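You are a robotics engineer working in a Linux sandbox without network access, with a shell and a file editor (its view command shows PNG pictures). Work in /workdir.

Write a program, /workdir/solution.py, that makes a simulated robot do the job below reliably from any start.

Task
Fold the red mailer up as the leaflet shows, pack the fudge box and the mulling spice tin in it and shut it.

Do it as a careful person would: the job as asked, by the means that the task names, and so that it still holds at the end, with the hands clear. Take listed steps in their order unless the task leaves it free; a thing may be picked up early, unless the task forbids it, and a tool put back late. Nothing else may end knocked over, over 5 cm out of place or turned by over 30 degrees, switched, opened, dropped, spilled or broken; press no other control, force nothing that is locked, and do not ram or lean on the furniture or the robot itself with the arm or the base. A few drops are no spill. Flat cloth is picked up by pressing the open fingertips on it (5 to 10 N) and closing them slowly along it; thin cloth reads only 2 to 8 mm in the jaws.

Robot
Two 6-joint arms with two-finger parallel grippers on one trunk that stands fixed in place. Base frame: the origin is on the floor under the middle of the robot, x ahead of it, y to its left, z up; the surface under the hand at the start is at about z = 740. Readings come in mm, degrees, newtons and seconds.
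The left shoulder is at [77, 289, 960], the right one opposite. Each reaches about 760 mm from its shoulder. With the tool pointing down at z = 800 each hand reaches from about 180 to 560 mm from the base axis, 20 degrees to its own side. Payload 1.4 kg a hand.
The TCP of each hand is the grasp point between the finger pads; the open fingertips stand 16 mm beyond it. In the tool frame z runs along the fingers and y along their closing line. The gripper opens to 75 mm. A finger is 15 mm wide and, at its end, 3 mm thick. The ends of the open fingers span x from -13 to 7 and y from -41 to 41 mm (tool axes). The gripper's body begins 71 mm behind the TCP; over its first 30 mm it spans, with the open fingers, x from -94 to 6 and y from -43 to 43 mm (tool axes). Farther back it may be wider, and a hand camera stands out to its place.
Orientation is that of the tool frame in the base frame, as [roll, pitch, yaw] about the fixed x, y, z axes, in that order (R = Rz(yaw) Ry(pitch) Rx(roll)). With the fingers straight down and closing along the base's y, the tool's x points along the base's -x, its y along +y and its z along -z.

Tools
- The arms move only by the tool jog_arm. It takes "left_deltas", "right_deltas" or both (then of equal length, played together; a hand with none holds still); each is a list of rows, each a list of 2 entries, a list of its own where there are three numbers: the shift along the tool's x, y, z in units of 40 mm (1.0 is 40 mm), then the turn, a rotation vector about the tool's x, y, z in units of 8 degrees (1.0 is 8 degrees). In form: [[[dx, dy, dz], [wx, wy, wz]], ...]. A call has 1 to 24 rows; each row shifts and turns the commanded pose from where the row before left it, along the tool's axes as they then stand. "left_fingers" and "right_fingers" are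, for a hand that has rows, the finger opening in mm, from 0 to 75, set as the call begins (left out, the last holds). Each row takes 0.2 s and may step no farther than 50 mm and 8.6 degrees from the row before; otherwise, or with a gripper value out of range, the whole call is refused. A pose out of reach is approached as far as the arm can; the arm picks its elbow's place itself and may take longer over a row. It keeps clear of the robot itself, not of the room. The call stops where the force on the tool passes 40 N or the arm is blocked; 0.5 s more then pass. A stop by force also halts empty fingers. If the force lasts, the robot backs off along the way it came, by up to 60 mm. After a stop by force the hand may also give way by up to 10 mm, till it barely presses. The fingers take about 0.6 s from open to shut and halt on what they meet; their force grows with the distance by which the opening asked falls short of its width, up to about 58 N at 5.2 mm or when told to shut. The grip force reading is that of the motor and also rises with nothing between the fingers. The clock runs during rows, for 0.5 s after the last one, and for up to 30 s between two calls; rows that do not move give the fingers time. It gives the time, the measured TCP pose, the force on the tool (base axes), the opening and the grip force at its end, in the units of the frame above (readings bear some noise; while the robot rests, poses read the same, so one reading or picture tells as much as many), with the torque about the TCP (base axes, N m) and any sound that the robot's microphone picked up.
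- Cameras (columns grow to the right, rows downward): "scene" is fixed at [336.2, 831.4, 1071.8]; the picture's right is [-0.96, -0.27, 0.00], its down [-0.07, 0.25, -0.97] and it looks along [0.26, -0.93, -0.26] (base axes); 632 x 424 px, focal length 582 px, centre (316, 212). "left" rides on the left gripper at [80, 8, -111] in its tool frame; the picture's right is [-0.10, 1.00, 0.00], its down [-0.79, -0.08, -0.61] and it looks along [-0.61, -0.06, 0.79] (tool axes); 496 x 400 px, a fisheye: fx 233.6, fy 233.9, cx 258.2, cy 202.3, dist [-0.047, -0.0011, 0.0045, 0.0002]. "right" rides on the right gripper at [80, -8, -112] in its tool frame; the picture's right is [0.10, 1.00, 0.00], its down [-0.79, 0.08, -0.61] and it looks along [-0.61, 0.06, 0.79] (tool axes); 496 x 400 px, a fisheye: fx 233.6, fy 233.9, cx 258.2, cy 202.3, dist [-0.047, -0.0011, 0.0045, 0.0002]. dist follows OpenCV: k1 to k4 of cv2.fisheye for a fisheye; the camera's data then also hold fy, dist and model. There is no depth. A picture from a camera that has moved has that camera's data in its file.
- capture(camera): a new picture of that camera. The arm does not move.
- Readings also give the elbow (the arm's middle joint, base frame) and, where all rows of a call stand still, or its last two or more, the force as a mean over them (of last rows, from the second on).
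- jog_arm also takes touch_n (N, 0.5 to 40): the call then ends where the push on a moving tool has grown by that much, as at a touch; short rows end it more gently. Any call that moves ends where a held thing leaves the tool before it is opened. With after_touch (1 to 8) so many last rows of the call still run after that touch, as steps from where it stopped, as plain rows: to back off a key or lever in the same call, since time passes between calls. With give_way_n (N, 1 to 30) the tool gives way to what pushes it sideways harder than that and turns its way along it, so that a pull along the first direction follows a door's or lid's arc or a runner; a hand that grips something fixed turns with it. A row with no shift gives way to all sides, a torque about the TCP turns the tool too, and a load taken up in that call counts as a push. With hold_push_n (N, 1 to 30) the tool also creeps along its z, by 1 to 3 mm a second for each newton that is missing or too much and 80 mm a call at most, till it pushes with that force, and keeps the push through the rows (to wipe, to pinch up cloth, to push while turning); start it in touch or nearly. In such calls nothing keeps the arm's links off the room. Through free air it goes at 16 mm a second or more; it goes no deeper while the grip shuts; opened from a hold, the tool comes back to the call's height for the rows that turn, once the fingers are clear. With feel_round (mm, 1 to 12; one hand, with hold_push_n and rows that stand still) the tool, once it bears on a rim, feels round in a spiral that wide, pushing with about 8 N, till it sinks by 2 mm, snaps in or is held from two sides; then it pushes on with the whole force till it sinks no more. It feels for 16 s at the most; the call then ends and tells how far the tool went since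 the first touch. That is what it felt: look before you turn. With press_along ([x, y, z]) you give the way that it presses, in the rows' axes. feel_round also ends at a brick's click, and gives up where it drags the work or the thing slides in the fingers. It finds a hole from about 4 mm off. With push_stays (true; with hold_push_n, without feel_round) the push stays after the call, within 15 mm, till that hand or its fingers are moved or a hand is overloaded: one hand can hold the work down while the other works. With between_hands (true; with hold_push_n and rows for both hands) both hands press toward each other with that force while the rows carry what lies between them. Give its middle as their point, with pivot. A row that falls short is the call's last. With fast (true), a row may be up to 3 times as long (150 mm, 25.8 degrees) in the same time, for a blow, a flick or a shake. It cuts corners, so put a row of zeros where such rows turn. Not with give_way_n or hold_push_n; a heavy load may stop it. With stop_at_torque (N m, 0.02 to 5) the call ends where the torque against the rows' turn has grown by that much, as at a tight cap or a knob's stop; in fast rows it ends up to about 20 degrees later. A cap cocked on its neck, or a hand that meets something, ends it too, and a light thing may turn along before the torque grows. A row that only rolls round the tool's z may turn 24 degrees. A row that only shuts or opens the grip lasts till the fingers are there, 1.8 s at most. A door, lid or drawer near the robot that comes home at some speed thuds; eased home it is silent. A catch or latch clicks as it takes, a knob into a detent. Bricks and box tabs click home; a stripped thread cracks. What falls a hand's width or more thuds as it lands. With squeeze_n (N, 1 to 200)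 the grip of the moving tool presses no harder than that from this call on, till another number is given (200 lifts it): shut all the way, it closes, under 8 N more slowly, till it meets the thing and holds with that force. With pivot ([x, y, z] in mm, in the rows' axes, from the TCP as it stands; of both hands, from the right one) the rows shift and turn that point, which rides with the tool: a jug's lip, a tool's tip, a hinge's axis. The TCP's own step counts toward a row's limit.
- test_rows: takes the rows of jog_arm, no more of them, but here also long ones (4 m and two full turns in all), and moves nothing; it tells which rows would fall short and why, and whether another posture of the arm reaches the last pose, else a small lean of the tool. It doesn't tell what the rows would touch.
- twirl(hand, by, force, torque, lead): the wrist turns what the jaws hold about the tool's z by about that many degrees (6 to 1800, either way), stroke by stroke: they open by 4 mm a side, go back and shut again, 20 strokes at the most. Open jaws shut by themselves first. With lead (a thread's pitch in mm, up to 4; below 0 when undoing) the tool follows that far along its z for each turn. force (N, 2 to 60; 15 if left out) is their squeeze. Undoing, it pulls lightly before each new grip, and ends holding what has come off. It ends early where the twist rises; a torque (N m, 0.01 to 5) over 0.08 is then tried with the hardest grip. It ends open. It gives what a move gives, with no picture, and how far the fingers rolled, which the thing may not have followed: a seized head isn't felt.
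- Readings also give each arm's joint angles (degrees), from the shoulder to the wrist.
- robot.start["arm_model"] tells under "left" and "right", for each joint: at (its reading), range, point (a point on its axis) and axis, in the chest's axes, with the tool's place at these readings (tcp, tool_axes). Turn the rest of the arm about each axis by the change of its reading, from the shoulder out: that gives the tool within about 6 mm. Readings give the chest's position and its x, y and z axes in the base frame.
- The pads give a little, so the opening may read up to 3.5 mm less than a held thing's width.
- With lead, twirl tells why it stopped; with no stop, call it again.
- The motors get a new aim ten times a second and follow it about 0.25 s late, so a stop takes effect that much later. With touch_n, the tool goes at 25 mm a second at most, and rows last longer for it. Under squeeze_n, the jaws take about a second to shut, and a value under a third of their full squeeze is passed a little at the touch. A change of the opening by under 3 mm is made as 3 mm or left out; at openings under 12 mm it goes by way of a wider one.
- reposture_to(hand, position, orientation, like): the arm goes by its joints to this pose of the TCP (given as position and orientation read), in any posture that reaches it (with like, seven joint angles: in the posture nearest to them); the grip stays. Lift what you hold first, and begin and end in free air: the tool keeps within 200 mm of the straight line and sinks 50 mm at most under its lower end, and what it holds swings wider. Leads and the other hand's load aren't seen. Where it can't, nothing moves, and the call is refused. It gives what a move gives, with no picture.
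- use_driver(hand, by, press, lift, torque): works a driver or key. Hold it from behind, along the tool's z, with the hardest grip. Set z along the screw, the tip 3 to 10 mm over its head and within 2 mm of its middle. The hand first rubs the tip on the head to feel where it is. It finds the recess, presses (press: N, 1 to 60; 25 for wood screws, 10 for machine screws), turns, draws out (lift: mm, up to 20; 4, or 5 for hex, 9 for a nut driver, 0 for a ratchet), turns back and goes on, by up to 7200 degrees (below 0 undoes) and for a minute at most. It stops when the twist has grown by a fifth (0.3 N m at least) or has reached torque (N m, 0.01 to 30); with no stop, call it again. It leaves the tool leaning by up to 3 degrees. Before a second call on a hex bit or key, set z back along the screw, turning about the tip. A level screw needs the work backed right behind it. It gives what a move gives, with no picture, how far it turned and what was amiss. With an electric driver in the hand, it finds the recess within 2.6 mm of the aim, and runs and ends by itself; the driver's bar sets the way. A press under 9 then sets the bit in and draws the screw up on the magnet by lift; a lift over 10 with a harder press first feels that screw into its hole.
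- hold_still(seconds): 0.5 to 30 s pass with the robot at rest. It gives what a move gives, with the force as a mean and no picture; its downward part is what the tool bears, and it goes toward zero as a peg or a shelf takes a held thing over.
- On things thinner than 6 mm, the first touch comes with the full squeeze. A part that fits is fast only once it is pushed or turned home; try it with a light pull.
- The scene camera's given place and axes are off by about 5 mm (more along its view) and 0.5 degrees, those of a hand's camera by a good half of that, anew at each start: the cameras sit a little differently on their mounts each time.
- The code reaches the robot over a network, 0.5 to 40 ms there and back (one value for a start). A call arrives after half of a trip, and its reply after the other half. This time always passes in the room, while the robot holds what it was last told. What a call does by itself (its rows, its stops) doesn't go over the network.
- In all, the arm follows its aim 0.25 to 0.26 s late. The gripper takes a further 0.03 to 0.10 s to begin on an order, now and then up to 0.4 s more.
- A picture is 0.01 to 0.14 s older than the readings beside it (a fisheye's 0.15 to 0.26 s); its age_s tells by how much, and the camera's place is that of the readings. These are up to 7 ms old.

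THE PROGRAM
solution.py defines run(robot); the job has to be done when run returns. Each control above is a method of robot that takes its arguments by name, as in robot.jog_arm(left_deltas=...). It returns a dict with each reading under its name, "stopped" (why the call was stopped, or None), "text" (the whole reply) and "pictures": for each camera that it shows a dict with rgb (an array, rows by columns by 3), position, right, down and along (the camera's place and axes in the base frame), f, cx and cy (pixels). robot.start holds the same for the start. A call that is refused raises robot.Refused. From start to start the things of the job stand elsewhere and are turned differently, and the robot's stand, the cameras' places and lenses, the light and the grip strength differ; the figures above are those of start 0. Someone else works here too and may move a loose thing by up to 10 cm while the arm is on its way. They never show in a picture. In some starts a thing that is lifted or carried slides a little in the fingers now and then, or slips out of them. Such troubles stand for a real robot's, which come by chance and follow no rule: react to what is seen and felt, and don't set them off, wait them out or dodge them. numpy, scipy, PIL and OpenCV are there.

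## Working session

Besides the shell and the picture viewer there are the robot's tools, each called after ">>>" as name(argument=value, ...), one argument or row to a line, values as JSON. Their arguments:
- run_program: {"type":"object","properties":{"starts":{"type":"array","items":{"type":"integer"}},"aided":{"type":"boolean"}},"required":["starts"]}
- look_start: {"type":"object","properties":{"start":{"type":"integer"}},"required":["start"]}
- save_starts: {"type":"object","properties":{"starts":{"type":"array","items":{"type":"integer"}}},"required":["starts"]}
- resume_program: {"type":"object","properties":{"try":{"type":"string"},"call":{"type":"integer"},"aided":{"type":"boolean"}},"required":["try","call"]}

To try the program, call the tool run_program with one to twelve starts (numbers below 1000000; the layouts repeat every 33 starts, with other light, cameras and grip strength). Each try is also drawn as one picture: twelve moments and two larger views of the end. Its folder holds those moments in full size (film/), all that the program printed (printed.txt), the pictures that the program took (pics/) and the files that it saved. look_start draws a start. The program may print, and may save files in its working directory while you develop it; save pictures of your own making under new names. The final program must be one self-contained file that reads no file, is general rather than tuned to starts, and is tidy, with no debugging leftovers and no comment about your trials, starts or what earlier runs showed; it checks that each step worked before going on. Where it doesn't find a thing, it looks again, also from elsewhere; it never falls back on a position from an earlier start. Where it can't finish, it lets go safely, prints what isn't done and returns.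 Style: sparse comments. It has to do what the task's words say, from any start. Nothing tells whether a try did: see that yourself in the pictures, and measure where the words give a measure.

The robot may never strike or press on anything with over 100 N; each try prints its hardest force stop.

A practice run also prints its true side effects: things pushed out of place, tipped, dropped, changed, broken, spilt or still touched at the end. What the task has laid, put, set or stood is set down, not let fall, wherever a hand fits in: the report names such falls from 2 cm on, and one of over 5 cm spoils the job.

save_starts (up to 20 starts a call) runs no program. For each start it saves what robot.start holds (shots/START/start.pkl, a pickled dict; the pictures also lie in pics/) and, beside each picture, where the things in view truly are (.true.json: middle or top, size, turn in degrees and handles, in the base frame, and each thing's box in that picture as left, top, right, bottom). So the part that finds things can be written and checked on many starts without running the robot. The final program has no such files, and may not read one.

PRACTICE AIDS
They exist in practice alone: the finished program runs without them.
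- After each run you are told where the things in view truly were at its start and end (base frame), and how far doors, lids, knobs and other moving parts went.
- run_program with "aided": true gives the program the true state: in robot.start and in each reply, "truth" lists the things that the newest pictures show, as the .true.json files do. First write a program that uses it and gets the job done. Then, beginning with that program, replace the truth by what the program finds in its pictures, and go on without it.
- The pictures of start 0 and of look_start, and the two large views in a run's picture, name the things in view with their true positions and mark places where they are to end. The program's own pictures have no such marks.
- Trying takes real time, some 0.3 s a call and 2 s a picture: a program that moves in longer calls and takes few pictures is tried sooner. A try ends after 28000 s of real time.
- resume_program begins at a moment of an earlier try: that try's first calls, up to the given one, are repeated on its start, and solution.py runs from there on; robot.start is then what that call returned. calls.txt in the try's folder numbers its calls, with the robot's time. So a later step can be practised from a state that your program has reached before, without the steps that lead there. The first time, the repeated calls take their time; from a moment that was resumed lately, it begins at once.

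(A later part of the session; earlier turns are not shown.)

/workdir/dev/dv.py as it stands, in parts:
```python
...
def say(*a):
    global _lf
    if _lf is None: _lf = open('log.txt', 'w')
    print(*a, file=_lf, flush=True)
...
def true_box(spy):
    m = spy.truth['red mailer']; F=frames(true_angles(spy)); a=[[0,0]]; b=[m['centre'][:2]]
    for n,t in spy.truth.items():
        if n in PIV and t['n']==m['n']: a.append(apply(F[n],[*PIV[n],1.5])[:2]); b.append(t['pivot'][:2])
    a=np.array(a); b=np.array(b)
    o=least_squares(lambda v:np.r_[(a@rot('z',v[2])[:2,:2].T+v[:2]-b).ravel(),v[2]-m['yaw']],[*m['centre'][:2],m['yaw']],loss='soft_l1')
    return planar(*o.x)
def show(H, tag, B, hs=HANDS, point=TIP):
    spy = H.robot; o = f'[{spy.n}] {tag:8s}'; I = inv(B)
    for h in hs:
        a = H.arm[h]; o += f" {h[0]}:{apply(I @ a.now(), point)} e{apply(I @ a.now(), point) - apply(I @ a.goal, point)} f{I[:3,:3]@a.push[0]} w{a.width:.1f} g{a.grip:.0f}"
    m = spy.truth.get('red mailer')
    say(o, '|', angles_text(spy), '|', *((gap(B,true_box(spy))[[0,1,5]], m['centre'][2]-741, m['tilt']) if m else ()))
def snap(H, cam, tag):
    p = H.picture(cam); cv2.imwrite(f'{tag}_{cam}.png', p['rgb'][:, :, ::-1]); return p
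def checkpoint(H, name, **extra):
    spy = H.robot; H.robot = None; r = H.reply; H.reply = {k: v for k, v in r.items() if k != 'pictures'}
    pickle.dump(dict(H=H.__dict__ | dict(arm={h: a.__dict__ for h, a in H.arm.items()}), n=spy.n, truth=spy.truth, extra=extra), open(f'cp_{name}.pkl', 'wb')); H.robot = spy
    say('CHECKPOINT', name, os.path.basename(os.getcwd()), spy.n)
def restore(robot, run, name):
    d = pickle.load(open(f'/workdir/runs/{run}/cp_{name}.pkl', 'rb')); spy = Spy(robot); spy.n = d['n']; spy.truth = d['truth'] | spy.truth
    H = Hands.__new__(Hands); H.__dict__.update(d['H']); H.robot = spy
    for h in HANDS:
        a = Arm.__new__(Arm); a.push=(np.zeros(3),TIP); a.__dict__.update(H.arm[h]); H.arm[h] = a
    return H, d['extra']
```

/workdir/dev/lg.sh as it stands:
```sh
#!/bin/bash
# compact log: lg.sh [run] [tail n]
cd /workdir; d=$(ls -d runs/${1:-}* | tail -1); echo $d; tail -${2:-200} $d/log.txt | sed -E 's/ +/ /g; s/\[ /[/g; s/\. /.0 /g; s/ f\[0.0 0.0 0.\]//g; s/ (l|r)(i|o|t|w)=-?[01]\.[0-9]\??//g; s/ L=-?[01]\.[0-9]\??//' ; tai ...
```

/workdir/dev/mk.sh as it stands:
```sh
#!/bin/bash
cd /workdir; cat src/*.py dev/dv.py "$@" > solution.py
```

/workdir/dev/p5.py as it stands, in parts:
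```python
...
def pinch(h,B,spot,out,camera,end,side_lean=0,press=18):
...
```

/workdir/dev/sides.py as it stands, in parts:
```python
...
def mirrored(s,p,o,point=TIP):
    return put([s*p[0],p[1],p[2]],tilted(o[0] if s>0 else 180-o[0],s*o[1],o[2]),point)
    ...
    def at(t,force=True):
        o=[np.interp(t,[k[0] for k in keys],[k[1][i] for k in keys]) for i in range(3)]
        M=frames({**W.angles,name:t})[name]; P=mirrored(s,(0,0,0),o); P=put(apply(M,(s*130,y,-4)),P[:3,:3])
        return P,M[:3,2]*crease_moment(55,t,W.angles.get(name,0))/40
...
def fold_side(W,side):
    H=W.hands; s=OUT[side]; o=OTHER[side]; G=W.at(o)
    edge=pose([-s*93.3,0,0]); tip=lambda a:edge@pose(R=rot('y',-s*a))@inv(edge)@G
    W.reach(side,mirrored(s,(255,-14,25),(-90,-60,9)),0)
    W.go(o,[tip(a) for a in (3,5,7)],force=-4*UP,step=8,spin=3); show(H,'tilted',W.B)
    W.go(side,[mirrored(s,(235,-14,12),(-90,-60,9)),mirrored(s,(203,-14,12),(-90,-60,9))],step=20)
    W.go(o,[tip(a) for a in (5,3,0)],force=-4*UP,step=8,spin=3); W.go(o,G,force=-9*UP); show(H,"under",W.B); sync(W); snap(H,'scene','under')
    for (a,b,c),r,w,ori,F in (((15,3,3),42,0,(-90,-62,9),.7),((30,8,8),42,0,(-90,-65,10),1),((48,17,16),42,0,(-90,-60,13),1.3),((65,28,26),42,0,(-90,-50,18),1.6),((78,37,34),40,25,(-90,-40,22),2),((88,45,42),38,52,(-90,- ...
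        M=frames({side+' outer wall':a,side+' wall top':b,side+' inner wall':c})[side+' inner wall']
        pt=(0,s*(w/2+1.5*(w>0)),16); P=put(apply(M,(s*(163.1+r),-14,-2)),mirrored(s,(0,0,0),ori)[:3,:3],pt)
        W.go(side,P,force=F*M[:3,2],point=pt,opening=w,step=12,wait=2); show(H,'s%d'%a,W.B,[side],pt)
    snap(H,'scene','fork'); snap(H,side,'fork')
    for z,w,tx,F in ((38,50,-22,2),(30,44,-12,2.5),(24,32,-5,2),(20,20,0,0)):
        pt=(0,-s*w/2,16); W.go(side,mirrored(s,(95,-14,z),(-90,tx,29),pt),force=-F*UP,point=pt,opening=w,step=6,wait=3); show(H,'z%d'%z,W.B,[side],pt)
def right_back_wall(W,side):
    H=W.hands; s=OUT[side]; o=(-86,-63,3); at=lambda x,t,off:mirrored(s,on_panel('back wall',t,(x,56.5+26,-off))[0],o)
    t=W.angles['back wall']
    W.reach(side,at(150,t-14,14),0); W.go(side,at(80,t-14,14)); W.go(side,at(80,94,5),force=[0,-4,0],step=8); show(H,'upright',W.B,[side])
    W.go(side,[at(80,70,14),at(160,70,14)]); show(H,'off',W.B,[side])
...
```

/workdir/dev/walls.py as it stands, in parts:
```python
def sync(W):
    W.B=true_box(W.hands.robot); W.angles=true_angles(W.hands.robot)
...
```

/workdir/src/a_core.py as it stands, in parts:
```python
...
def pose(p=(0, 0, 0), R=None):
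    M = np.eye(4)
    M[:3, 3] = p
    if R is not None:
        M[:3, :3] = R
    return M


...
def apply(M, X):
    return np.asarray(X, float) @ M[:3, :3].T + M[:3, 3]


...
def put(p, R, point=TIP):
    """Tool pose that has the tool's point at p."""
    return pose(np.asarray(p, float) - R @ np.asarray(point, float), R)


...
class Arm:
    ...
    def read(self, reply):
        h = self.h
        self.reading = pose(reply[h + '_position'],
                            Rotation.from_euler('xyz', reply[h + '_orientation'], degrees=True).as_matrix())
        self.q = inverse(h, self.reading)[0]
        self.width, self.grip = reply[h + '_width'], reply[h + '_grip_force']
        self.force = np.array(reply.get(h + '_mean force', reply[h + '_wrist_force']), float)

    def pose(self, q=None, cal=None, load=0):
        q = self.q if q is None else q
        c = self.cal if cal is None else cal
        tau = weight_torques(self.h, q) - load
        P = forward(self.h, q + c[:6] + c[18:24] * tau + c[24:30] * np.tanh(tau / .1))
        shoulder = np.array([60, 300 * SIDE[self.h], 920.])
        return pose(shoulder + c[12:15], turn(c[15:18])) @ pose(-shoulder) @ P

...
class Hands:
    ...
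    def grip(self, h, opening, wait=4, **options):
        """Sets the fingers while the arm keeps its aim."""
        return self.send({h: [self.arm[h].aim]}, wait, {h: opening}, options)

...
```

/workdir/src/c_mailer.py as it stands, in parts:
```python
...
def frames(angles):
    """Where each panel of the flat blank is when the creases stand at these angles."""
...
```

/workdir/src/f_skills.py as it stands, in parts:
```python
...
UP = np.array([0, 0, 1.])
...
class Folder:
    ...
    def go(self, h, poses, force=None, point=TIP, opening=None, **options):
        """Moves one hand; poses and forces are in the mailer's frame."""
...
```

```bash
cd /workdir; dev/lg.sh '' 70 | cut -c1-260
```

```text
runs/045_start2
[226] start l:[-37.9 -57.9 39.3] e[-0.0 -0.1 -0.0 ] w2.4 g58 r:[87.5 -10.4 85.9] e[0.0 0.0 0.] w49.7 g0 | B=82.5 F=88.2 lbe=-4.0? rbe=89.5 rfe=89.5 ri=109.2 ro=89.9 rt=69.7 | [0.0 0.0 0.] 1.0 0
[227] start l:[-37.3 -58.4 39.2] e[0.6 -0.4 -0.1] f[0.0 0.0 -12.] w2.4 g57 r:[87.5 -10.4 85.9] e[0.0 0.0 0.] w49.7 g0 | B=82.5 F=88.1 lbe=-4.0? rbe=89.5 rfe=89.5 ri=109.2 ro=89.9 rt=69.7 | [-0.0 0.0 -0.] 1.0 0
[231] up2 l:[-37.3 -58.6 39.3] e[0.6 -0.7 -0.0 ] f[0.0 0.0 -12.] w2.4 g58 r:[75.0 63.4 40.4] e[-0.0 -1.0 -0.8] f[-0.0 -2.0 0.] w0.0 g34 | B=90.0 F=91.0 lbe=-4.0 rbe=89.6 rfe=89.6 ri=109.2 ro=89.9 rt=69.8 | [-0.1 -1.8 -0.2] 3.0 3
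[232] off r:[160.9 83.2 35.8] e[0.9 -1.6 2.0 ] w0.0 g34 | B=86.5 F=88.0 lbe=-4.0 rbe=89.5 rfe=89.5 ri=109.0 ro=89.9 rt=69.9 | [-0.1 -0.1 -0.0 ] 1.0 0
[235] down4 r:[84.0 0.4 69.2] e[-5.0 0.4 1.2] f[0.0 0.0 -4.] w0.0 g34 | B=83.0 F=87.9 lbe=-4.0? rbe=89.5 rfe=89.5 ri=101.3 ro=89.7 rt=77.9 | [-1.3 0.9 0.7] 0.0 0
 ! 236 ['heard: click, click']
[236] down8 r:[86.8 2.8 69.3] e[-2.2 2.8 1.3] f[0.0 0.0 -8.] w0.0 g34 | B=85.3 F=87.9 lbe=-4.0? L=-2.4 rbe=89.5 rfe=89.5 ri=99.0 ro=89.6 rt=80.3 | [-1.3 0.9 0.6] 0.0 0
[237] down12 r:[86.2 2.6 69.8] e[-2.8 2.6 1.8] f[0.0 0.0 -12.] w0.0 g34 | B=85.4 F=87.9 lbe=-4.0? L=-2.6 rbe=89.5 rfe=89.5 ri=99.0 ro=89.6 rt=80.3 | [-1.3 0.9 0.6] 0.0 0
[238] down18 r:[87.3 1.7 67.7] e[-1.7 1.7 -0.3] f[0.0 0.0 -18.] w0.0 g34 | B=85.6 F=87.9 lbe=-4.0? L=-2.8 rbe=89.5 rfe=89.5 ri=93.4 ro=89.6 rt=87.0 | [-1.3 0.9 0.6] 0.0 0
[239] down24 r:[87.1 1.1 66.8] e[-1.9 1.1 -1.2] f[0.0 0.0 -24.] w0.0 g34 | B=85.6 F=87.9 lbe=-4.0? L=-3.7 rbe=89.5 rfe=89.5 ri=85.5 ro=89.6 rt=94.9 | [-1.3 0.8 0.6] 0.0 0
[240] down30 r:[87.0 1.0 67.3] e[-2.0 1.0 -0.7] f[0.0 0.0 -30.] w0.0 g34 | B=86.1 F=88.0 lbe=-4.0? L=-3.5 rbe=89.5 rfe=89.5 ri=85.5 ro=89.6 rt=94.9 | [-1.3 0.9 0.6] 0.0 0
[241] off l:[-37.6 -58.1 39.2] e[0.2 -0.2 -0.1] f[0.0 0.0 -12.] w2.4 g57 r:[85.2 0.2 97.5] e[-3.8 0.2 -0.5] w0.0 g34 | B=87.3 F=88.1 lbe=-4.0? L=-3.6 rbe=89.5 rfe=89.5 ri=85.6 ro=89.6 rt=93.8 | [-1.0 0.5 0.5] 1.0 0
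CHECKPOINT pressed 045_start2 241
```

```bash
cd /workdir
cat > dev/e21.py <<'E'
def run(robot):
    H,x=restore(robot,'039_start2','forked'); spy=H.robot; W=Folder(H,true_box(spy)); sync(W); side='right'; s=1
    P=mirrored(s,(89,10,28),(-90,0,40))
    W.go(side,P,step=8,wait=2); show(H,'lean',W.B)
    H.grip(side,8.5,wait=6,squeeze_n=200); show(H,'pinch',W.B,[side])
    P=mirrored(s,(89,22,24),(-90,0,50))
    W.go(side,P,step=8,wait=2); show(H,'lean',W.B,[side])
    P=mirrored(s,(89,22,16),(-90,0,50))
    for F in (4,8,12,16,20,25):
        W.go(side,P,force=-F*UP,wait=3); show(H,'down%d'%F,W.B,[side])
    W.go(side,W.at(side),force=0*UP); H.grip(side,30,squeeze_n=200); show(H,'open',W.B)
E
dev/mk.sh dev/flat.py dev/walls.py dev/sides.py dev/e21.py
```

```text
(no output)
```

>>> resume_program(
  try="039_start2",
  call=216,
  aided=true,
)

```text
start 2: the program ran to its end; ended at 359 s after 11 calls; force stops 1, the hardest at 41 N; side effects: gift box front is still touched; gift box right inner is still touched; picture: runs/046_start2/film.png
truly, at the start (base frame, mm): red mailer middle [394.0, 55.0, 741.0], turned -88.0 degrees; fudge box middle [485.0, 322.0, 749.0], turned 28.0 degrees; red mailer inside top [398.0, 55.0, 743.0], turned -88.0 degrees; mulling spice tin middle [320.0, -296.0, 749.0], turned -126.0 degrees; red mailer right front ear middle [312.0, -63.0, 741.0], turned to -0.0 degrees (shut 90.0, open 0.0); red mailer right inner wall middle [402.0, -139.0, 741.0], turned to 0.0 degrees (shut 90.0, open 0.0); red mailer right wall top middle [401.0, -105.0, 741.0], turned to 0.0 degrees (shut 90.0, open 0.0); red mailer right outer wall middle [399.0, -70.0, 741.0], turned to -0.0 degrees (shut 90.0, open 0.0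); red mailer front wall middle [306.0, 51.0, 741.0], turned to 0.0 degrees (shut 90.0, open 0.0); red mailer right back ear middle [485.0, -56.0, 741.0], turned to 0.0 degrees (shut 90.0, open 0.0); red mailer back wall middle [482.0, 59.0, 741.0], turned to -0.0 degrees (shut 90.0, open 0.0); red mailer right lid wing middle [573.0, -43.0, 741.0], turned to 0.0 degrees (shut 90.0, open 0.0); red mailer left front ear middle [303.0, 166.0, 741.0], turned to -0.0 degrees (shut 90.0, open 0.0); red mailer left outer wall middle [389.0, 180.0, 741.0], turned to -0.0 degrees (shut 90.0, open 0.0); red mailer lid middle [568.0, 62.0, 741.0], turned to -0.0 degrees (shut 90.0, open 0.0); red mailer left inner wall middle [386.0, 249.0, 741.0], turned to 0.0 degrees (shut 90.0, open 0.0)
truly, at the end (base frame, mm): red mailer middle [442.0, 12.0, 742.0], turned -87.0 degrees; fudge box middle [399.0, 430.0, 749.0], turned 1.0 degrees; red mailer inside top [446.0, 12.0, 743.0], turned -87.0 degrees; mulling spice tin middle [404.0, -431.0, 749.0], turned -179.0 degrees; red mailer right front ear middle [413.0, -80.0, 773.0], turned to 89.4 degrees (shut 90.0, open 0.0); red mailer right outer wall middle [447.0, -82.0, 773.0], turned to 89.0 degrees (shut 90.0, open 0.0); red mailer right inner wall middle [447.0, -68.0, 777.0], turned to 98.4 degrees (shut 90.0, open 0.0); red mailer right wall top middle [447.0, -79.0, 806.0], turned to 68.2 degrees (shut 90.0, open 0.0); red mailer front wall middle [383.0, 9.0, 773.0], turned to 85.7 degrees (shut 90.0, open 0.0); red mailer right back ear middle [483.0, -76.0, 775.0], turned to 89.3 degrees (shut 90.0, open 0.0); red mailer left front ear middle [377.0, 123.0, 772.0], turned to -0.5 degrees (shut 90.0, open 0.0);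 red mailer left outer wall middle [435.0, 137.0, 742.0], turned to 0.6 degrees (shut 90.0, open 0.0); red mailer back wall middle [503.0, 15.0, 773.0], turned to 82.5 degrees (shut 90.0, open 0.0); red mailer right lid wing middle [521.0, -89.0, 859.0], turned to 0.0 degrees (shut 90.0, open 0.0); red mailer left wall top middle [433.0, 171.0, 742.0], turned to 1.3 degrees (shut 90.0, open 0.0); red mailer left back ear middle [498.0, 130.0, 771.0], turned to -4.0 degrees (shut 90.0, open 0.0)
truly, parts that move: red mailer right front ear turns from 90 (shut) to 0 (open) degrees: -0 at the start, -0 to 89.9 on the way, 89.4 at the end; red mailer right inner wall turns from 90 (shut) to 0 (open) degrees: 0 at the start, 0 to 110.3 on the way, 98.4 at the end; red mailer right wall top turns from 90 (shut) to 0 (open) degrees: 0 at the start, 0 to 83.8 on the way, 68.2 at the end; red mailer right outer wall turns from 90 (shut) to 0 (open) degrees: -0 at the start, -0 to 90.3 on the way, 89 at the end; red mailer front wall turns from 90 (shut) to 0 (open) degrees: 0 at the start, 0 to 88.2 on the way, 85.7 at the end; red mailer right back ear turns from 90 (shut) to 0 (open) degrees: 0 at the start, 0 to 89.9 on the way, 89.3 at the end; red mailer back wall turns from 90 (shut) to 0 (open) degrees: -0 at the start, -0 to 83.2 on the way, 82.5 at the end; red mailer right lid wing turns from 90 (shut) to 0 (open) degrees: 0 at the start, 0 to 0 on the way, 0 at the end
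```

```bash
cd /workdir; dev/lg.sh '' 70 | cut -c1-260
```

```text
runs/046_start2
[217] lean l:[-34.7 -55.5 39.8] e[-4.8 -0.2 0.3] f[0.0 0.0 -9.] w2.4 g58 r:[85.1 -2.6 24.2] e[-3.9 -12.6 -3.8] w20.2 g2 | B=83.2 F=88.1 lbe=-4.0 rbe=89.3 rfe=89.5 ri=83.3 ro=89.0 rt=83.5 | [-1.1 2.7 1.4] 1.0 0
[218] pinch r:[89.6 -1.0 24.9] e[0.6 -11.0 -3.1] w8.9 g26 | B=82.8 F=87.7 lbe=-4.0 rbe=89.7 rfe=89.7 ri=108.2 ro=90.1 rt=72.0 | [-1.4 3.7 1.6] 1.0 0
[219] lean r:[87.9 11.4 25.1] e[-1.1 -10.6 1.1] w8.9 g26 | B=82.8 F=87.1 lbe=-4.0 rbe=89.9 rfe=89.9 ri=109.0 ro=90.3 rt=71.1 | [-3.5 11.4 3.1] 2.0 1
[220] down4 r:[88.5 12.7 24.9] e[-0.5 -9.3 8.9] f[0.0 0.0 -4.] w8.9 g26 | B=82.8 F=86.8 lbe=-4.0 rbe=89.9 rfe=89.8 ri=109.4 ro=90.3 rt=70.6 | [-3.5 11.6 3.1] 2.0 1
[221] down8 r:[87.8 14.1 26.3] e[-1.2 -7.9 10.3] f[0.0 0.0 -8.] w8.9 g26 | B=82.8 F=86.8 lbe=-4.0 rbe=89.8 rfe=89.8 ri=109.4 ro=90.3 rt=70.7 | [-3.6 11.7 3.2] 1.0 1
[222] down12 r:[88.6 13.0 22.4] e[-0.4 -9.0 6.4] f[0.0 0.0 -12.] w8.9 g25 | B=82.8 F=86.7 lbe=-4.0 rbe=89.8 rfe=89.8 ri=109.4 ro=90.2 rt=70.7 | [-3.7 12.0 3.3] 1.0 1
[223] down16 r:[88.6 13.2 21.8] e[-0.4 -8.8 5.8] f[0.0 0.0 -16.] w8.9 g26 | B=82.8 F=85.7 lbe=-4.0 rbe=89.7 rfe=89.7 ri=110.2 ro=90.1 rt=69.9 | [-3.7 12.5 3.4] 0.0 0
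[224] down20 r:[89.4 12.1 20.7] e[0.4 -9.9 4.7] f[0.0 0.0 -20.] w8.9 g26 | B=82.7 F=85.6 lbe=-4.0 rbe=89.7 rfe=89.7 ri=110.1 ro=90.1 rt=69.9 | [-3.7 12.5 3.4] 0.0 0
 ! 225 ['stopped in row 2 (right hand): the force on the tool passed its limit at 41 N (the readings are from after the stop); the commanded pose is now the measured one']
[225] down25 r:[87.8 13.2 24.1] e[0.0 0.0 0.] w8.9 g26 | B=82.7 F=85.6 lbe=-4.0 rbe=89.8 rfe=89.8 ri=110.3 ro=90.2 rt=69.7 | [-3.3 14.1 2.9] 1.0 0
[227] open l:[-37.7 -47.9 39.1] e[-0.1 0.3 -0.0 ] w2.4 g58 r:[87.3 13.2 23.9] e[-0.6 -0.0 -0.1] w30.0 g0 | B=82.5 F=85.7 lbe=-4.0 rbe=89.3 rfe=89.4 ri=98.4 ro=89.0 rt=68.2 | [-3.3 13.9 2.7] 1.0 0
```

```bash
cd /workdir; cat > dev/e22.py <<'E'
def run(robot):
    H,x=restore(robot,'045_start2','pressed'); spy=H.robot; W=Folder(H,true_box(spy)); sync(W); side='right'; s=1
    W.go(side,[mirrored(s,(90,-10,100),(-90,0,30)),mirrored(s,(90,10,80),(-90,0,47))],opening=34)
    for z in (40,30,26,22,18,14,10,6):
        W.go(side,mirrored(s,(90,26,z),(-90,0,47)),step=10); show(H,'z%d'%z,W.B,[side])
    snap(H,'right','palm')
    W.go(side,mirrored(s,(90,26,50),(-90,0,47)),step=10)
    for w in (11,10.5,10,9.5,9):
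        H.grip(side,20); H.grip(side,w,wait=6,squeeze_n=200); show(H,'w%.1f'%w,W.B,[side])
E
dev/mk.sh dev/flat.py dev/walls.py dev/sides.py dev/e22.py; tail -1 runs/045_start2/calls.txt
```

```text
250 396.1 s jog_arm
```

>>> resume_program(
  try="045_start2",
  call=250,
  aided=true,
)

```text
start 2: the program ran to its end; ended at 427 s after 21 calls; force stops 0; side effects: gift box front is still touched; gift box right side is still touched; gift box right inner is still touched; picture: runs/047_start2/film.png
truly, at the start (base frame, mm): red mailer middle [394.0, 55.0, 741.0], turned -88.0 degrees; fudge box middle [485.0, 322.0, 749.0], turned 28.0 degrees; red mailer inside top [398.0, 55.0, 743.0], turned -88.0 degrees; mulling spice tin middle [320.0, -296.0, 749.0], turned -126.0 degrees; red mailer right front ear middle [312.0, -63.0, 741.0], turned to -0.0 degrees (shut 90.0, open 0.0); red mailer right inner wall middle [402.0, -139.0, 741.0], turned to 0.0 degrees (shut 90.0, open 0.0); red mailer right wall top middle [401.0, -105.0, 741.0], turned to 0.0 degrees (shut 90.0, open 0.0); red mailer right outer wall middle [399.0, -70.0, 741.0], turned to -0.0 degrees (shut 90.0, open 0.0); red mailer front wall middle [306.0, 51.0, 741.0], turned to 0.0 degrees (shut 90.0, open 0.0); red mailer right back ear middle [485.0, -56.0, 741.0], turned to 0.0 degrees (shut 90.0, open 0.0); red mailer back wall middle [482.0, 59.0, 741.0], turned to -0.0 degrees (shut 90.0, open 0.0); red mailer right lid wing middle [573.0, -43.0, 741.0], turned to 0.0 degrees (shut 90.0, open 0.0); red mailer left front ear middle [303.0, 166.0, 741.0], turned to -0.0 degrees (shut 90.0, open 0.0); red mailer left outer wall middle [389.0, 180.0, 741.0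], turned to -0.0 degrees (shut 90.0, open 0.0); red mailer lid middle [568.0, 62.0, 741.0], turned to -0.0 degrees (shut 90.0, open 0.0); red mailer left inner wall middle [386.0, 249.0, 741.0], turned to 0.0 degrees (shut 90.0, open 0.0)
truly, at the end (base frame, mm): red mailer middle [430.0, 10.0, 742.0], turned -89.0 degrees; fudge box middle [399.0, 430.0, 749.0], turned 1.0 degrees; red mailer inside top [434.0, 10.0, 743.0], turned -89.0 degrees; mulling spice tin middle [404.0, -431.0, 749.0], turned -179.0 degrees; red mailer right wall top middle [432.0, -80.0, 804.0], turned to 93.7 degrees (shut 90.0, open 0.0); red mailer right outer wall middle [432.0, -83.0, 773.0], turned to 89.7 degrees (shut 90.0, open 0.0); red mailer right inner wall middle [432.0, -76.0, 773.0], turned to 85.7 degrees (shut 90.0, open 0.0); red mailer right back ear middle [465.0, -79.0, 773.0], turned to 89.5 degrees (shut 90.0, open 0.0); red mailer front wall middle [372.0, 9.0, 773.0], turned to 88.2 degrees (shut 90.0, open 0.0); red mailer right front ear middle [400.0, -81.0, 772.0], turned to 89.5 degrees (shut 90.0, open 0.0); red mailer left front ear middle [370.0, 124.0, 772.0], turned to -0.5 degrees (shut 90.0, open 0.0); red mailer right lid wing middle [495.0, -94.0, 860.0], turned to -1.1 degrees (shut 90.0, open 0.0); red mailer back wall middle [488.0, 12.0, 773.0], turned to 87.9 degrees (shut 90.0, open 0.0); red mailer left outer wall middle [427.0, 135.0, 742.0], turned to 0.5 degrees (shut 90.0, open 0.0); red mailer lid middle [492.0, 12.0, 859.0], turned to -1.3 degrees (shut 90.0, open 0.0); red mailer left wall top middle [426.0, 170.0, 742.0], turned to 1.2 degrees (shut 90.0, open 0.0)
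truly, parts that move: red mailer right front ear turns from 90 (shut) to 0 (open) degrees: -0 at the start, -0 to 90 on the way, 89.5 at the end; red mailer right inner wall turns from 90 (shut) to 0 (open) degrees: 0 at the start, 0 to 109.2 on the way, 85.7 at the end; red mailer right wall top turns from 90 (shut) to 0 (open) degrees: 0 at the start, 0 to 94.9 on the way, 93.7 at the end; red mailer right outer wall turns from 90 (shut) to 0 (open) degrees: -0 at the start, -0 to 90.4 on the way, 89.7 at the end; red mailer front wall turns from 90 (shut) to 0 (open) degrees: 0 at the start, 0 to 91 on the way, 88.2 at the end; red mailer right back ear turns from 90 (shut) to 0 (open) degrees: 0 at the start, 0 to 90 on the way, 89.5 at the end; red mailer back wall turns from 90 (shut) to 0 (open) degrees: -0 at the start, -0 to 90 on the way, 87.9 at the end; red mailer right lid wing turns from 90 (shut) to 0 (open) degrees: 0 at the start, -1.1 to 0 on the way, -1.1 at the end
```

```bash
cd /workdir; dev/lg.sh '' 70 | cut -c1-110
```

```text
runs/047_start2
[243] z40 r:[90.5 23.6 36.9] e[0.5 -2.4 -3.1] w34.0 g0 | B=87.6 F=88.1 lbe=-4.0? rbe=89.5 rfe=89.5 ri=85.6 ro=
[244] z30 r:[91.2 23.7 27.7] e[1.2 -2.3 -2.3] w34.0 g0 | B=87.6 F=88.1 lbe=-4.0? rbe=89.5 rfe=89.5 ri=85.6 ro=
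[245] z26 r:[89.2 26.7 25.9] e[-0.8 0.7 -0.1] w34.0 g0 | B=87.6 F=88.1 lbe=-4.0? rbe=89.5 rfe=89.5 ri=85.6 ro=
[246] z22 r:[89.4 26.2 22.7] e[-0.6 0.2 0.7] w34.0 g0 | B=87.6 F=88.1 lbe=-4.0? rbe=89.5 rfe=89.5 ri=85.6 ro=8
[247] z18 r:[90.3 24.8 17.2] e[0.3 -1.2 -0.8] w34.0 g0 | B=87.6 F=88.1 lbe=-4.0 rbe=89.5 rfe=89.5 ri=85.6 ro=8
[248] z14 r:[89.1 27.6 16.6] e[-0.9 1.6 2.6] w34.0 g0 | B=87.7 F=88.1 lbe=-4.0? rbe=89.5 rfe=89.5 ri=85.6 ro=8
[249] z10 r:[86.3 27.5 16.8] e[-3.7 1.5 6.8] w34.0 g1 | B=87.8 F=88.1 lbe=-4.0? rbe=89.6 rfe=89.6 ri=85.6 ro=9
[250] z6 r:[87.3 29.0 16.3] e[-2.7 3.0 10.3] w34.3 g1 | B=87.8 F=88.1 lbe=-4.0? rbe=90.0 rfe=90.0 ri=85.6 ro=9
[254] w11.0 r:[89.6 26.2 53.8] e[-0.4 0.2 3.8] w11.1 g0 | B=87.9 F=88.1 lbe=-4.0 rbe=89.5 rfe=89.7 ri=85.6 ro=
[256] w10.5 r:[90.0 26.2 53.8] e[-0.0 0.2 3.8] w10.0 g0 | B=87.9 F=88.1 lbe=-4.0 rbe=89.5 rfe=89.6 ri=85.6 ro=
[258] w10.0 r:[90.1 26.3 54.0 ] e[0.1 0.3 4.0 ] w10.3 g0 | B=87.9 F=88.1 lbe=-4.0 rbe=89.5 rfe=89.5 ri=85.7 ro
[260] w9.5 r:[90.0 26.4 54.2] e[-0.0 0.4 4.2] w10.3 g0 | B=87.9 F=88.2 lbe=-4.0 rbe=89.5 rfe=89.5 ri=85.7 ro=8
[262] w9.0 r:[90.2 26.3 54.5] e[0.2 0.3 4.5] w9.7 g6 | B=87.9 F=88.2 lbe=-4.0 rbe=89.5 rfe=89.5 ri=85.7 ro=89.
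```

```bash
cd /workdir
python3 - <<'E'
p='/workdir/dev/sides.py'; s=open(p).read()
a=s.index("    for (a,b,c),r,w,ori,F in")
b=s.index("def right_back_wall")
s=s[:a]+'''    for (a,b,c),r,y,w,ori,F in (((15,3,3),42,-14,0,(-90,-62,9),.7),((30,8,8),42,-14,0,(-90,-65,10),1),((48,17,16),42,-14,0,(-90,-60,13),1.3),((65,28,26),42,-12,0,(-90,-50,21),1.6),((78,37,34),40,-6,25,(-90,-40,29),2),((88,45,42),38,2,52,(-90,-32,36),2.5)):
        M=frames({side+' outer wall':a,side+' wall top':b,side+' inner wall':c})[side+' inner wall']
        pt=(0,s*(w/2+1.5*(w>0)),16); P=put(apply(M,(s*(163.1+r),y,-2)),mirrored(s,(0,0,0),ori)[:3,:3],pt)
        W.go(side,P,force=F*M[:3,2],point=pt,opening=w,step=12,wait=2); show(H,'s%d'%a,W.B,[side],pt)
    for y,z,w,tx,F in ((8,38,50,-22,2),(12,28,46,-12,2.5),(14,19,40,-4,2),(14,11,36,0,4)):
        pt=(0,-s*w/2,16); P=mirrored(s,(95,y,z),(-90,tx,42),pt); W.go(side,P,force=-F*UP,point=pt,opening=w,step=6,wait=3); show(H,'z%d'%z,W.B,[side],pt)
    checkpoint(H,'palm',B=W.B)
    W.go(side,P,force=-12*UP,point=pt); show(H,'press',W.B,[side],pt)
    for w in (26,17,9):
        pt=(0,-s*w/2,16); P=mirrored(s,(95,14,11),(-90,0,42),pt); W.go(side,P,force=-12*UP,point=pt,opening=w,wait=4); show(H,'w%d'%w,W.B,[side],pt)
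    for F in (17,22):
        W.go(side,P,force=-F*UP,point=pt,wait=2); show(H,'F%d'%F,W.B,[side],pt)
    W.go(side,W.at(side),force=0*UP); H.grip(side,26,squeeze_n=200); W.go(side,W.at(side)@pose([0,0,-75])); show(H,'away',W.B)
'''+s[b:]
open(p,'w').write(s)
E
cat > dev/e23.py <<'E'
def run(robot):
    H,x=restore(robot,'039_start2','upright'); spy=H.robot; W=Folder(H,true_box(spy)); sync(W); W.held=(-40,180,35)
    fold_side(W,'right'); sync(W)
    checkpoint(H,'rside',B=W.B)
E
dev/mk.sh dev/flat.py dev/walls.py dev/sides.py dev/e23.py; grep CHECK runs/039_start2/log.txt
```

```text
CHECKPOINT upright 039_start2 198
CHECKPOINT forked 039_start2 216
```

>>> resume_program(
  try="039_start2",
  call=198,
  aided=true,
)

```text
start 2: the program ran to its end; ended at 356 s after 25 calls; force stops 0; side effects: gift box front is still touched; picture: runs/048_start2/film.png
truly, at the start (base frame, mm): red mailer middle [394.0, 55.0, 741.0], turned -88.0 degrees; fudge box middle [485.0, 322.0, 749.0], turned 28.0 degrees; red mailer inside top [398.0, 55.0, 743.0], turned -88.0 degrees; mulling spice tin middle [320.0, -296.0, 749.0], turned -126.0 degrees; red mailer right front ear middle [312.0, -63.0, 741.0], turned to -0.0 degrees (shut 90.0, open 0.0); red mailer right inner wall middle [402.0, -139.0, 741.0], turned to 0.0 degrees (shut 90.0, open 0.0); red mailer right wall top middle [401.0, -105.0, 741.0], turned to 0.0 degrees (shut 90.0, open 0.0); red mailer right outer wall middle [399.0, -70.0, 741.0], turned to -0.0 degrees (shut 90.0, open 0.0); red mailer front wall middle [306.0, 51.0, 741.0], turned to 0.0 degrees (shut 90.0, open 0.0); red mailer right back ear middle [485.0, -56.0, 741.0], turned to 0.0 degrees (shut 90.0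, open 0.0); red mailer back wall middle [482.0, 59.0, 741.0], turned to -0.0 degrees (shut 90.0, open 0.0); red mailer right lid wing middle [573.0, -43.0, 741.0], turned to 0.0 degrees (shut 90.0, open 0.0); red mailer left front ear middle [303.0, 166.0, 741.0], turned to -0.0 degrees (shut 90.0, open 0.0); red mailer left outer wall middle [389.0, 180.0, 741.0], turned to -0.0 degrees (shut 90.0, open 0.0); red mailer lid middle [568.0, 62.0, 741.0], turned to -0.0 degrees (shut 90.0, open 0.0); red mailer left inner wall middle [386.0, 249.0, 741.0], turned to 0.0 degrees (shut 90.0, open 0.0)
truly, at the end (base frame, mm): red mailer middle [430.0, 8.0, 742.0], turned -90.0 degrees; fudge box middle [399.0, 430.0, 749.0], turned 1.0 degrees; red mailer inside top [434.0, 8.0, 743.0], turned -90.0 degrees; mulling spice tin middle [404.0, -431.0, 749.0], turned -179.0 degrees; red mailer right front ear middle [398.0, -82.0, 773.0], turned to 89.5 degrees (shut 90.0, open 0.0); red mailer front wall middle [372.0, 8.0, 773.0], turned to 88.0 degrees (shut 90.0, open 0.0); red mailer right wall top middle [430.0, -82.0, 805.0], turned to 78.9 degrees (shut 90.0, open 0.0); red mailer right inner wall middle [430.0, -78.0, 775.0], turned to 100.3 degrees (shut 90.0, open 0.0); red mailer left front ear middle [371.0, 123.0, 772.0], turned to -0.5 degrees (shut 90.0, open 0.0); red mailer right outer wall middle [430.0, -85.0, 773.0], turned to 89.6 degrees (shut 90.0, open 0.0); red mailer right back ear middle [466.0, -82.0, 774.0], turned to 89.5 degrees (shut 90.0, open 0.0); red mailer left outer wall middle [429.0, 133.0, 742.0], turned to 0.7 degrees (shut 90.0, open 0.0); red mailer back wall middle [490.0, 9.0, 773.0], turned to 83.1 degrees (shut 90.0, open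 0.0); red mailer right lid wing middle [502.0, -96.0, 859.0], turned to 0.0 degrees (shut 90.0, open 0.0); red mailer left wall top middle [428.0, 168.0, 742.0], turned to 1.3 degrees (shut 90.0, open 0.0); red mailer left back ear middle [491.0, 124.0, 771.0], turned to -4.0 degrees (shut 90.0, open 0.0)
truly, parts that move: red mailer right front ear turns from 90 (shut) to 0 (open) degrees: -0 at the start, -0 to 93.7 on the way, 89.5 at the end; red mailer right inner wall turns from 90 (shut) to 0 (open) degrees: 0 at the start, 0 to 110.1 on the way, 100.3 at the end; red mailer right wall top turns from 90 (shut) to 0 (open) degrees: 0 at the start, 0 to 86 on the way, 78.9 at the end; red mailer right outer wall turns from 90 (shut) to 0 (open) degrees: -0 at the start, -0 to 90.5 on the way, 89.6 at the end; red mailer front wall turns from 90 (shut) to 0 (open) degrees: 0 at the start, 0 to 92.4 on the way, 88 at the end; red mailer right back ear turns from 90 (shut) to 0 (open) degrees: 0 at the start, 0 to 92.9 on the way, 89.5 at the end; red mailer back wall turns from 90 (shut) to 0 (open) degrees: -0 at the start, -0 to 89 on the way, 83.1 at the end; red mailer right lid wing turns from 90 (shut) to 0 (open) degrees: 0 at the start, 0 to 0 on the way, 0 at the end
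```

```bash
cd /workdir; dev/lg.sh '' 70 | sed 's/ lbe=[-0-9.?]*//' | cut -c1-220
```

```text
runs/048_start2
[200] tilted l:[-42.1 -58.7 46.3] e[1.2 -0.8 0.4] f[0.0 0.0 -4.] w2.4 g58 r:[254.6 -11.7 26.8] e[-0.4 2.3 1.8] w0.0 g44 | B=81.1 F=86.1 lo=2.6 lt=2.0 rbe=85.7? rfe=93.6 | [-2.5 -0.6 -0.1] 10.0 5
[203] under l:[-43.1 -60.1 40.1] e[-5.1 -2.2 0.6] f[0.0 0.0 -9.] w2.4 g58 r:[204.4 -11.6 12.4] e[1.4 2.4 0.4] w0.0 g45 | B=80.9 F=88.1 rbe=85.7 rfe=93.6 ri=2.2 ro=5.5 rt=2.6 | [-8.5 -2.2 0.8] 1.0 0
[205] s15 r:[204.9 -11.4 32.3] e[3.9 2.6 0.6] f[-0.3 0.0 0.7] w0.0 g44 | B=80.9 F=88.1 rbe=85.7 rfe=93.6 ri=6.6 ro=11.0 rt=7.3 | [-0.1 0.0 0.0 ] 1.0 0
[206] s30 r:[185.2 -13.1 64.0 ] e[0.3 0.9 -0.9] f[-0.7 -0.0 0.7] w0.0 g44 | B=80.9 F=88.2 rbe=85.7 rfe=93.6 ri=8.3 ro=26.7 rt=9.4 | [-0.1 -0.1 0.0 ] 1.0 0
[207] s48 r:[146.4 -14.3 95.2] e[-1.9 -0.3 -0.3] f[-1.3 -0.0 0.2] w0.0 g44 | B=80.9 F=88.2 rbe=85.7 rfe=93.6 ri=6.6 ro=55.0 rt=7.6 | [-0.1 -0.0 0.0 ] 1.0 0
[208] s65 r:[102.0 -13.9 103.3] e[-0.2 -1.9 -0.5] f[-1.4 0.0 -0.8] w0.0 g45 | B=80.7 F=88.2 rbe=87.7 rfe=93.6 ri=5.4 ro=82.0 rt=6.3 | [-0.1 0.0 0.1] 0.0 0
[209] s78 r:[76.4 -9.3 90.4] e[5.4 -3.3 -2.5] f[-1.0 -0.0 -1.7] w24.8 g0 | B=80.6 F=88.2 rbe=91.0 rfe=93.6 ri=12.3 ro=90.5 rt=28.2 | [-0.1 0.0 0.1] 0.0 0
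[210] s88 r:[53.5 -2.2 74.5] e[0.2 -4.2 -1.7] f[-0.2 0.0 -2.5] w52.1 g1 | B=81.0 F=88.2 rbe=91.0 rfe=93.6 ri=31.0 ro=90.4 rt=57.7 | [-0.2 -0.0 0.1] 0.0 0
[211] z38 r:[94.7 9.1 40.2] e[-0.3 1.1 2.2] f[0.0 0.0 -2.] w49.1 g0 | B=81.7 F=88.2 rbe=92.9 rfe=93.6 ri=39.2 ro=90.5 rt=71.4 | [-0.1 0.1 0.1] 0.0 0
[212] z28 r:[94.3 9.8 27.3] e[-0.7 -2.2 -0.7] f[0.0 0.0 -2.5] w46.2 g0 | B=82.3 F=88.2 rbe=92.4 rfe=93.6 ri=54.7 ro=89.6 rt=79.3 | [-0.2 0.1 0.1] 0.0 0
[213] z19 r:[94.1 10.8 17.2] e[-0.9 -3.2 -1.8] f[0.0 0.0 -2.] w40.5 g0 | B=82.5 F=88.2 rbe=89.2 rfe=91.6 ri=69.0 ro=88.4 rt=80.1 | [-0.3 0.1 0.1] 0.0 0
[214] z11 r:[94.7 9.3 11.3] e[-0.3 -4.7 0.3] f[0.0 0.0 -4.] w35.9 g2 | B=82.7 F=88.2 rbe=91.8 rfe=91.3 ri=74.4 ro=89.7 rt=80.4 | [-0.3 0.1 0.1] 1.0 0
CHECKPOINT palm 048_start2 214
[215] press r:[93.2 10.5 11.9] e[-1.8 -3.5 0.9] f[0.0 0.0 -12.] w35.9 g1 | B=83.0 F=88.2 rbe=92.7 rfe=91.3 ri=71.0 ro=90.2 rt=83.5 | [-0.2 0.0 0.1] 0.0 0
[216] w26 r:[94.3 11.3 11.3] e[-0.7 -2.7 0.3] f[0.0 0.0 -12.] w26.2 g4 | B=83.5 F=88.3 rbe=92.4 rfe=93.5 ri=78.0 ro=90.3 rt=86.0 | [-0.1 0.1 0.1] 1.0 0
[217] w17 r:[92.3 10.7 12.3] e[-2.7 -3.3 1.3] f[0.0 0.0 -12.] w19.7 g26 | B=83.2 F=88.3 rbe=89.6 rfe=92.0 ri=92.1 ro=89.9 rt=77.1 | [-0.3 0.1 0.1] 1.0 0
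[218] w9 r:[92.8 10.7 13.2] e[-2.2 -3.3 2.2] f[0.0 0.0 -12.] w10.0 g23 | B=83.1 F=88.7 rbe=90.3 rfe=90.8 ri=110.0 ro=90.4 rt=68.7 | [-0.3 0.0 0.1] 1.0 0
[219] F17 r:[92.6 9.4 12.9] e[-2.4 -4.6 1.9] f[0.0 0.0 -17.] w10.0 g23 | B=83.1 F=88.7 rbe=90.4 rfe=90.7 ri=110.1 ro=90.4 rt=68.7 | [-0.3 0.1 0.1] 1.0 0
[220] F22 r:[95.2 6.1 6.7] e[0.2 -7.9 -4.3] f[0.0 0.0 -22.] w8.9 g58 | B=83.1 F=88.3 rbe=89.6 rfe=89.5 ri=100.8 ro=89.9 rt=79.6 | [-0.3 0.1 0.1] 0.0 0
 ! 221 ['stopped in row 1 (right hand): the held thing left the tool; the commanded pose is now the measured one']
[223] away l:[-37.5 -56.7 39.3] e[-0.1 -0.4 0.0 ] w2.4 g58 r:[91.9 -45.3 64.2] e[1.9 -6.5 -3.9] w25.7 g0 | B=83.1 F=88.0 rbe=89.5 rfe=89.5 ri=100.3 ro=89.6 rt=78.9 | [-0.3 1.5 0.1] 1.0 0
CHECKPOINT rside 048_start2 223
```

```bash
cd /workdir; cat > dev/e24.py <<'E'
def run(robot):
    H,x=restore(robot,'048_start2','rside'); spy=H.robot; W=Folder(H,true_box(spy)); sync(W); W.held=(-40,180,35); side='right'; s=1
    W.go('left',W.at('left'),force=-5*UP)
    P=mirrored(s,(90,14,12),(-90,0,42))
    W.go(side,[P@pose([0,0,-40]),P],step=12,opening=24)
    for F in (6,10,14,18,22,26,30):
        W.go(side,P,force=-F*UP,wait=2); show(H,'F%d'%F,W.B,[side]); say(H.arm[side].force)
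    W.go(side,W.at(side),force=0*UP); W.go(side,W.at(side)@pose([0,0,-75])); show(H,'away',W.B)
    checkpoint(H,'rside',B=W.B)
E
dev/mk.sh dev/flat.py dev/walls.py dev/sides.py dev/e24.py
```

```text
(no output)
```

>>> resume_program(
  try="048_start2",
  call=223,
  aided=true,
)

```text
start 2: the program ran to its end; ended at 370 s after 11 calls; force stops 0; side effects: gift box front is still touched; picture: runs/049_start2/film.png
truly, at the start (base frame, mm): red mailer middle [394.0, 55.0, 741.0], turned -88.0 degrees; fudge box middle [485.0, 322.0, 749.0], turned 28.0 degrees; red mailer inside top [398.0, 55.0, 743.0], turned -88.0 degrees; mulling spice tin middle [320.0, -296.0, 749.0], turned -126.0 degrees; red mailer right front ear middle [312.0, -63.0, 741.0], turned to -0.0 degrees (shut 90.0, open 0.0); red mailer right inner wall middle [402.0, -139.0, 741.0], turned to 0.0 degrees (shut 90.0, open 0.0); red mailer right wall top middle [401.0, -105.0, 741.0], turned to 0.0 degrees (shut 90.0, open 0.0); red mailer right outer wall middle [399.0, -70.0, 741.0], turned to -0.0 degrees (shut 90.0, open 0.0); red mailer front wall middle [306.0, 51.0, 741.0], turned to 0.0 degrees (shut 90.0, open 0.0); red mailer right back ear middle [485.0, -56.0, 741.0], turned to 0.0 degrees (shut 90.0, open 0.0); red mailer back wall middle [482.0, 59.0, 741.0], turned to -0.0 degrees (shut 90.0, open 0.0); red mailer right lid wing middle [573.0, -43.0, 741.0], turned to 0.0 degrees (shut 90.0, open 0.0); red mailer left front ear middle [303.0, 166.0, 741.0], turned to -0.0 degrees (shut 90.0, open 0.0); red mailer left outer wall middle [389.0, 180.0, 741.0], turned to -0.0 degrees (shut 90.0, open 0.0); red mailer lid middle [568.0,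 62.0, 741.0], turned to -0.0 degrees (shut 90.0, open 0.0); red mailer left inner wall middle [386.0, 249.0, 741.0], turned to 0.0 degrees (shut 90.0, open 0.0)
truly, at the end (base frame, mm): red mailer middle [426.0, 5.0, 742.0], turned -91.0 degrees; fudge box middle [399.0, 430.0, 749.0], turned 1.0 degrees; red mailer inside top [430.0, 5.0, 743.0], turned -91.0 degrees; mulling spice tin middle [404.0, -431.0, 749.0], turned -179.0 degrees; red mailer right front ear middle [392.0, -85.0, 773.0], turned to 89.5 degrees (shut 90.0, open 0.0); red mailer front wall middle [368.0, 6.0, 773.0], turned to 88.4 degrees (shut 90.0, open 0.0); red mailer right wall top middle [425.0, -85.0, 806.0], turned to 79.9 degrees (shut 90.0, open 0.0); red mailer right inner wall middle [425.0, -81.0, 776.0], turned to 99.3 degrees (shut 90.0, open 0.0); red mailer right outer wall middle [425.0, -88.0, 774.0], turned to 89.6 degrees (shut 90.0, open 0.0); red mailer left front ear middle [370.0, 121.0, 772.0], turned to -0.5 degrees (shut 90.0, open 0.0); red mailer right back ear middle [457.0, -86.0, 774.0], turned to 89.5 degrees (shut 90.0, open 0.0); red mailer left outer wall middle [427.0, 130.0, 742.0], turned to 0.7 degrees (shut 90.0, open 0.0); red mailer right lid wing middle [486.0, -101.0, 861.0], turned to 0.0 degrees (shut 90.0, open 0.0); red mailer back wall middle [483.0, 4.0, 774.0], turned to 87.9 degrees (shut 90.0, open 0.0); red mailer left wall top middle [428.0, 165.0, 742.0], turned to 1.3 degrees (shut 90.0, open 0.0); red mailer left back ear middle [487.0, 119.0, 771.0], turned to -4.0 degrees (shut 90.0, open 0.0)
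truly, parts that move: red mailer right front ear turns from 90 (shut) to 0 (open) degrees: -0 at the start, -0 to 93.6 on the way, 89.5 at the end; red mailer right inner wall turns from 90 (shut) to 0 (open) degrees: 0 at the start, 0 to 110.1 on the way, 99.3 at the end; red mailer right wall top turns from 90 (shut) to 0 (open) degrees: 0 at the start, 0 to 86 on the way, 79.9 at the end; red mailer right outer wall turns from 90 (shut) to 0 (open) degrees: -0 at the start, -0 to 90.5 on the way, 89.6 at the end; red mailer front wall turns from 90 (shut) to 0 (open) degrees: 0 at the start, 0 to 88.7 on the way, 88.4 at the end; red mailer right back ear turns from 90 (shut) to 0 (open) degrees: 0 at the start, 0 to 92.9 on the way, 89.5 at the end; red mailer back wall turns from 90 (shut) to 0 (open) degrees: -0 at the start, -0 to 87.9 on the way, 87.9 at the end; red mailer right lid wing turns from 90 (shut) to 0 (open) degrees: 0 at the start, 0 to 0 on the way, 0 at the end
```

```bash
cd /workdir; dev/lg.sh '' 70 | sed 's/ lbe=[-0-9.?]*//' | cut -c1-220
```

```text
runs/049_start2
[226] F6 r:[92.4 1.9 7.8] e[2.4 -12.1 -4.2] f[0.0 0.0 -6.] w25.7 g1 | B=83.2 F=87.9 rbe=90.0 rfe=89.5 ri=99.5 ro=89.8 rt=79.7 | [-0.4 0.2 0.2] 0.0 0
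[-4.8 -0.8 11.7]
 ! 227 ['heard: click, click']
[227] F10 r:[91.6 2.7 8.1] e[1.6 -11.3 -3.9] f[0.0 0.0 -10.] w25.7 g1 | B=83.2 F=87.8 rbe=90.4 rfe=89.6 ri=99.4 ro=90.0 rt=79.9 | [-0.4 0.2 0.2] 0.0 0
[-6.7 -1.5 18.0 ]
[228] F14 r:[91.8 2.0 7.8] e[1.8 -12.0 -4.2] f[0.0 0.0 -14.] w25.4 g0 | B=87.7 F=87.8 rbe=89.7 rfe=89.7 ri=99.4 ro=90.2 rt=79.9 | [-0.4 0.3 0.3] 0.0 0
[-7.2 -1.2 22.7]
[229] F18 r:[92.3 1.2 5.6] e[2.3 -12.8 -6.4] f[0.0 0.0 -18.] w25.7 g0 | B=87.8 F=87.8 rbe=90.0 rfe=90.0 ri=99.3 ro=90.4 rt=79.9 | [-0.5 0.3 0.3] 0.0 0
[-6.5 -2.4 25.8]
[230] F22 r:[93.9 -0.5 3.5] e[3.9 -14.5 -8.5] f[0.0 0.0 -22.] w25.7 g0 | B=87.8 F=87.8 rbe=90.0 rfe=90.0 ri=99.3 ro=90.4 rt=79.9 | [-0.5 0.3 0.3] 0.0 0
[-6.2 -2.0 28.1]
[231] F26 r:[94.0 -0.7 4.1] e[4.0 -14.7 -7.9] f[0.0 0.0 -26.] w25.7 g0 | B=87.8 F=87.8 rbe=90.0 rfe=90.0 ri=99.3 ro=90.4 rt=79.9 | [-0.5 0.3 0.3] 0.0 0
[-4.1 -0.2 28.9]
 ! 232 ['stopped in row 3 (right hand): the arm was blocked; the commanded pose is now the measured one']
[232] F30 r:[92.0 1.4 7.0 ] e[0.0 0.0 0.] w25.7 g0 | B=87.9 F=87.9 rbe=89.5 rfe=89.5 ri=99.3 ro=89.6 rt=79.9 | [-0.4 1.2 0.5] 1.0 0
[-5.6 -0.4 35.1]
[234] away l:[-36.1 -60.2 39.2] e[1.4 -2.7 -0.0 ] w2.4 g58 r:[95.2 -49.0 59.0 ] e[3.8 -2.5 -5.9] w25.7 g0 | B=87.9 F=88.4 rbe=89.5 rfe=89.5 ri=99.3 ro=89.6 rt=79.9 | [3.4 -3.7 -1.3] 1.0 0
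CHECKPOINT rside 049_start2 234
```

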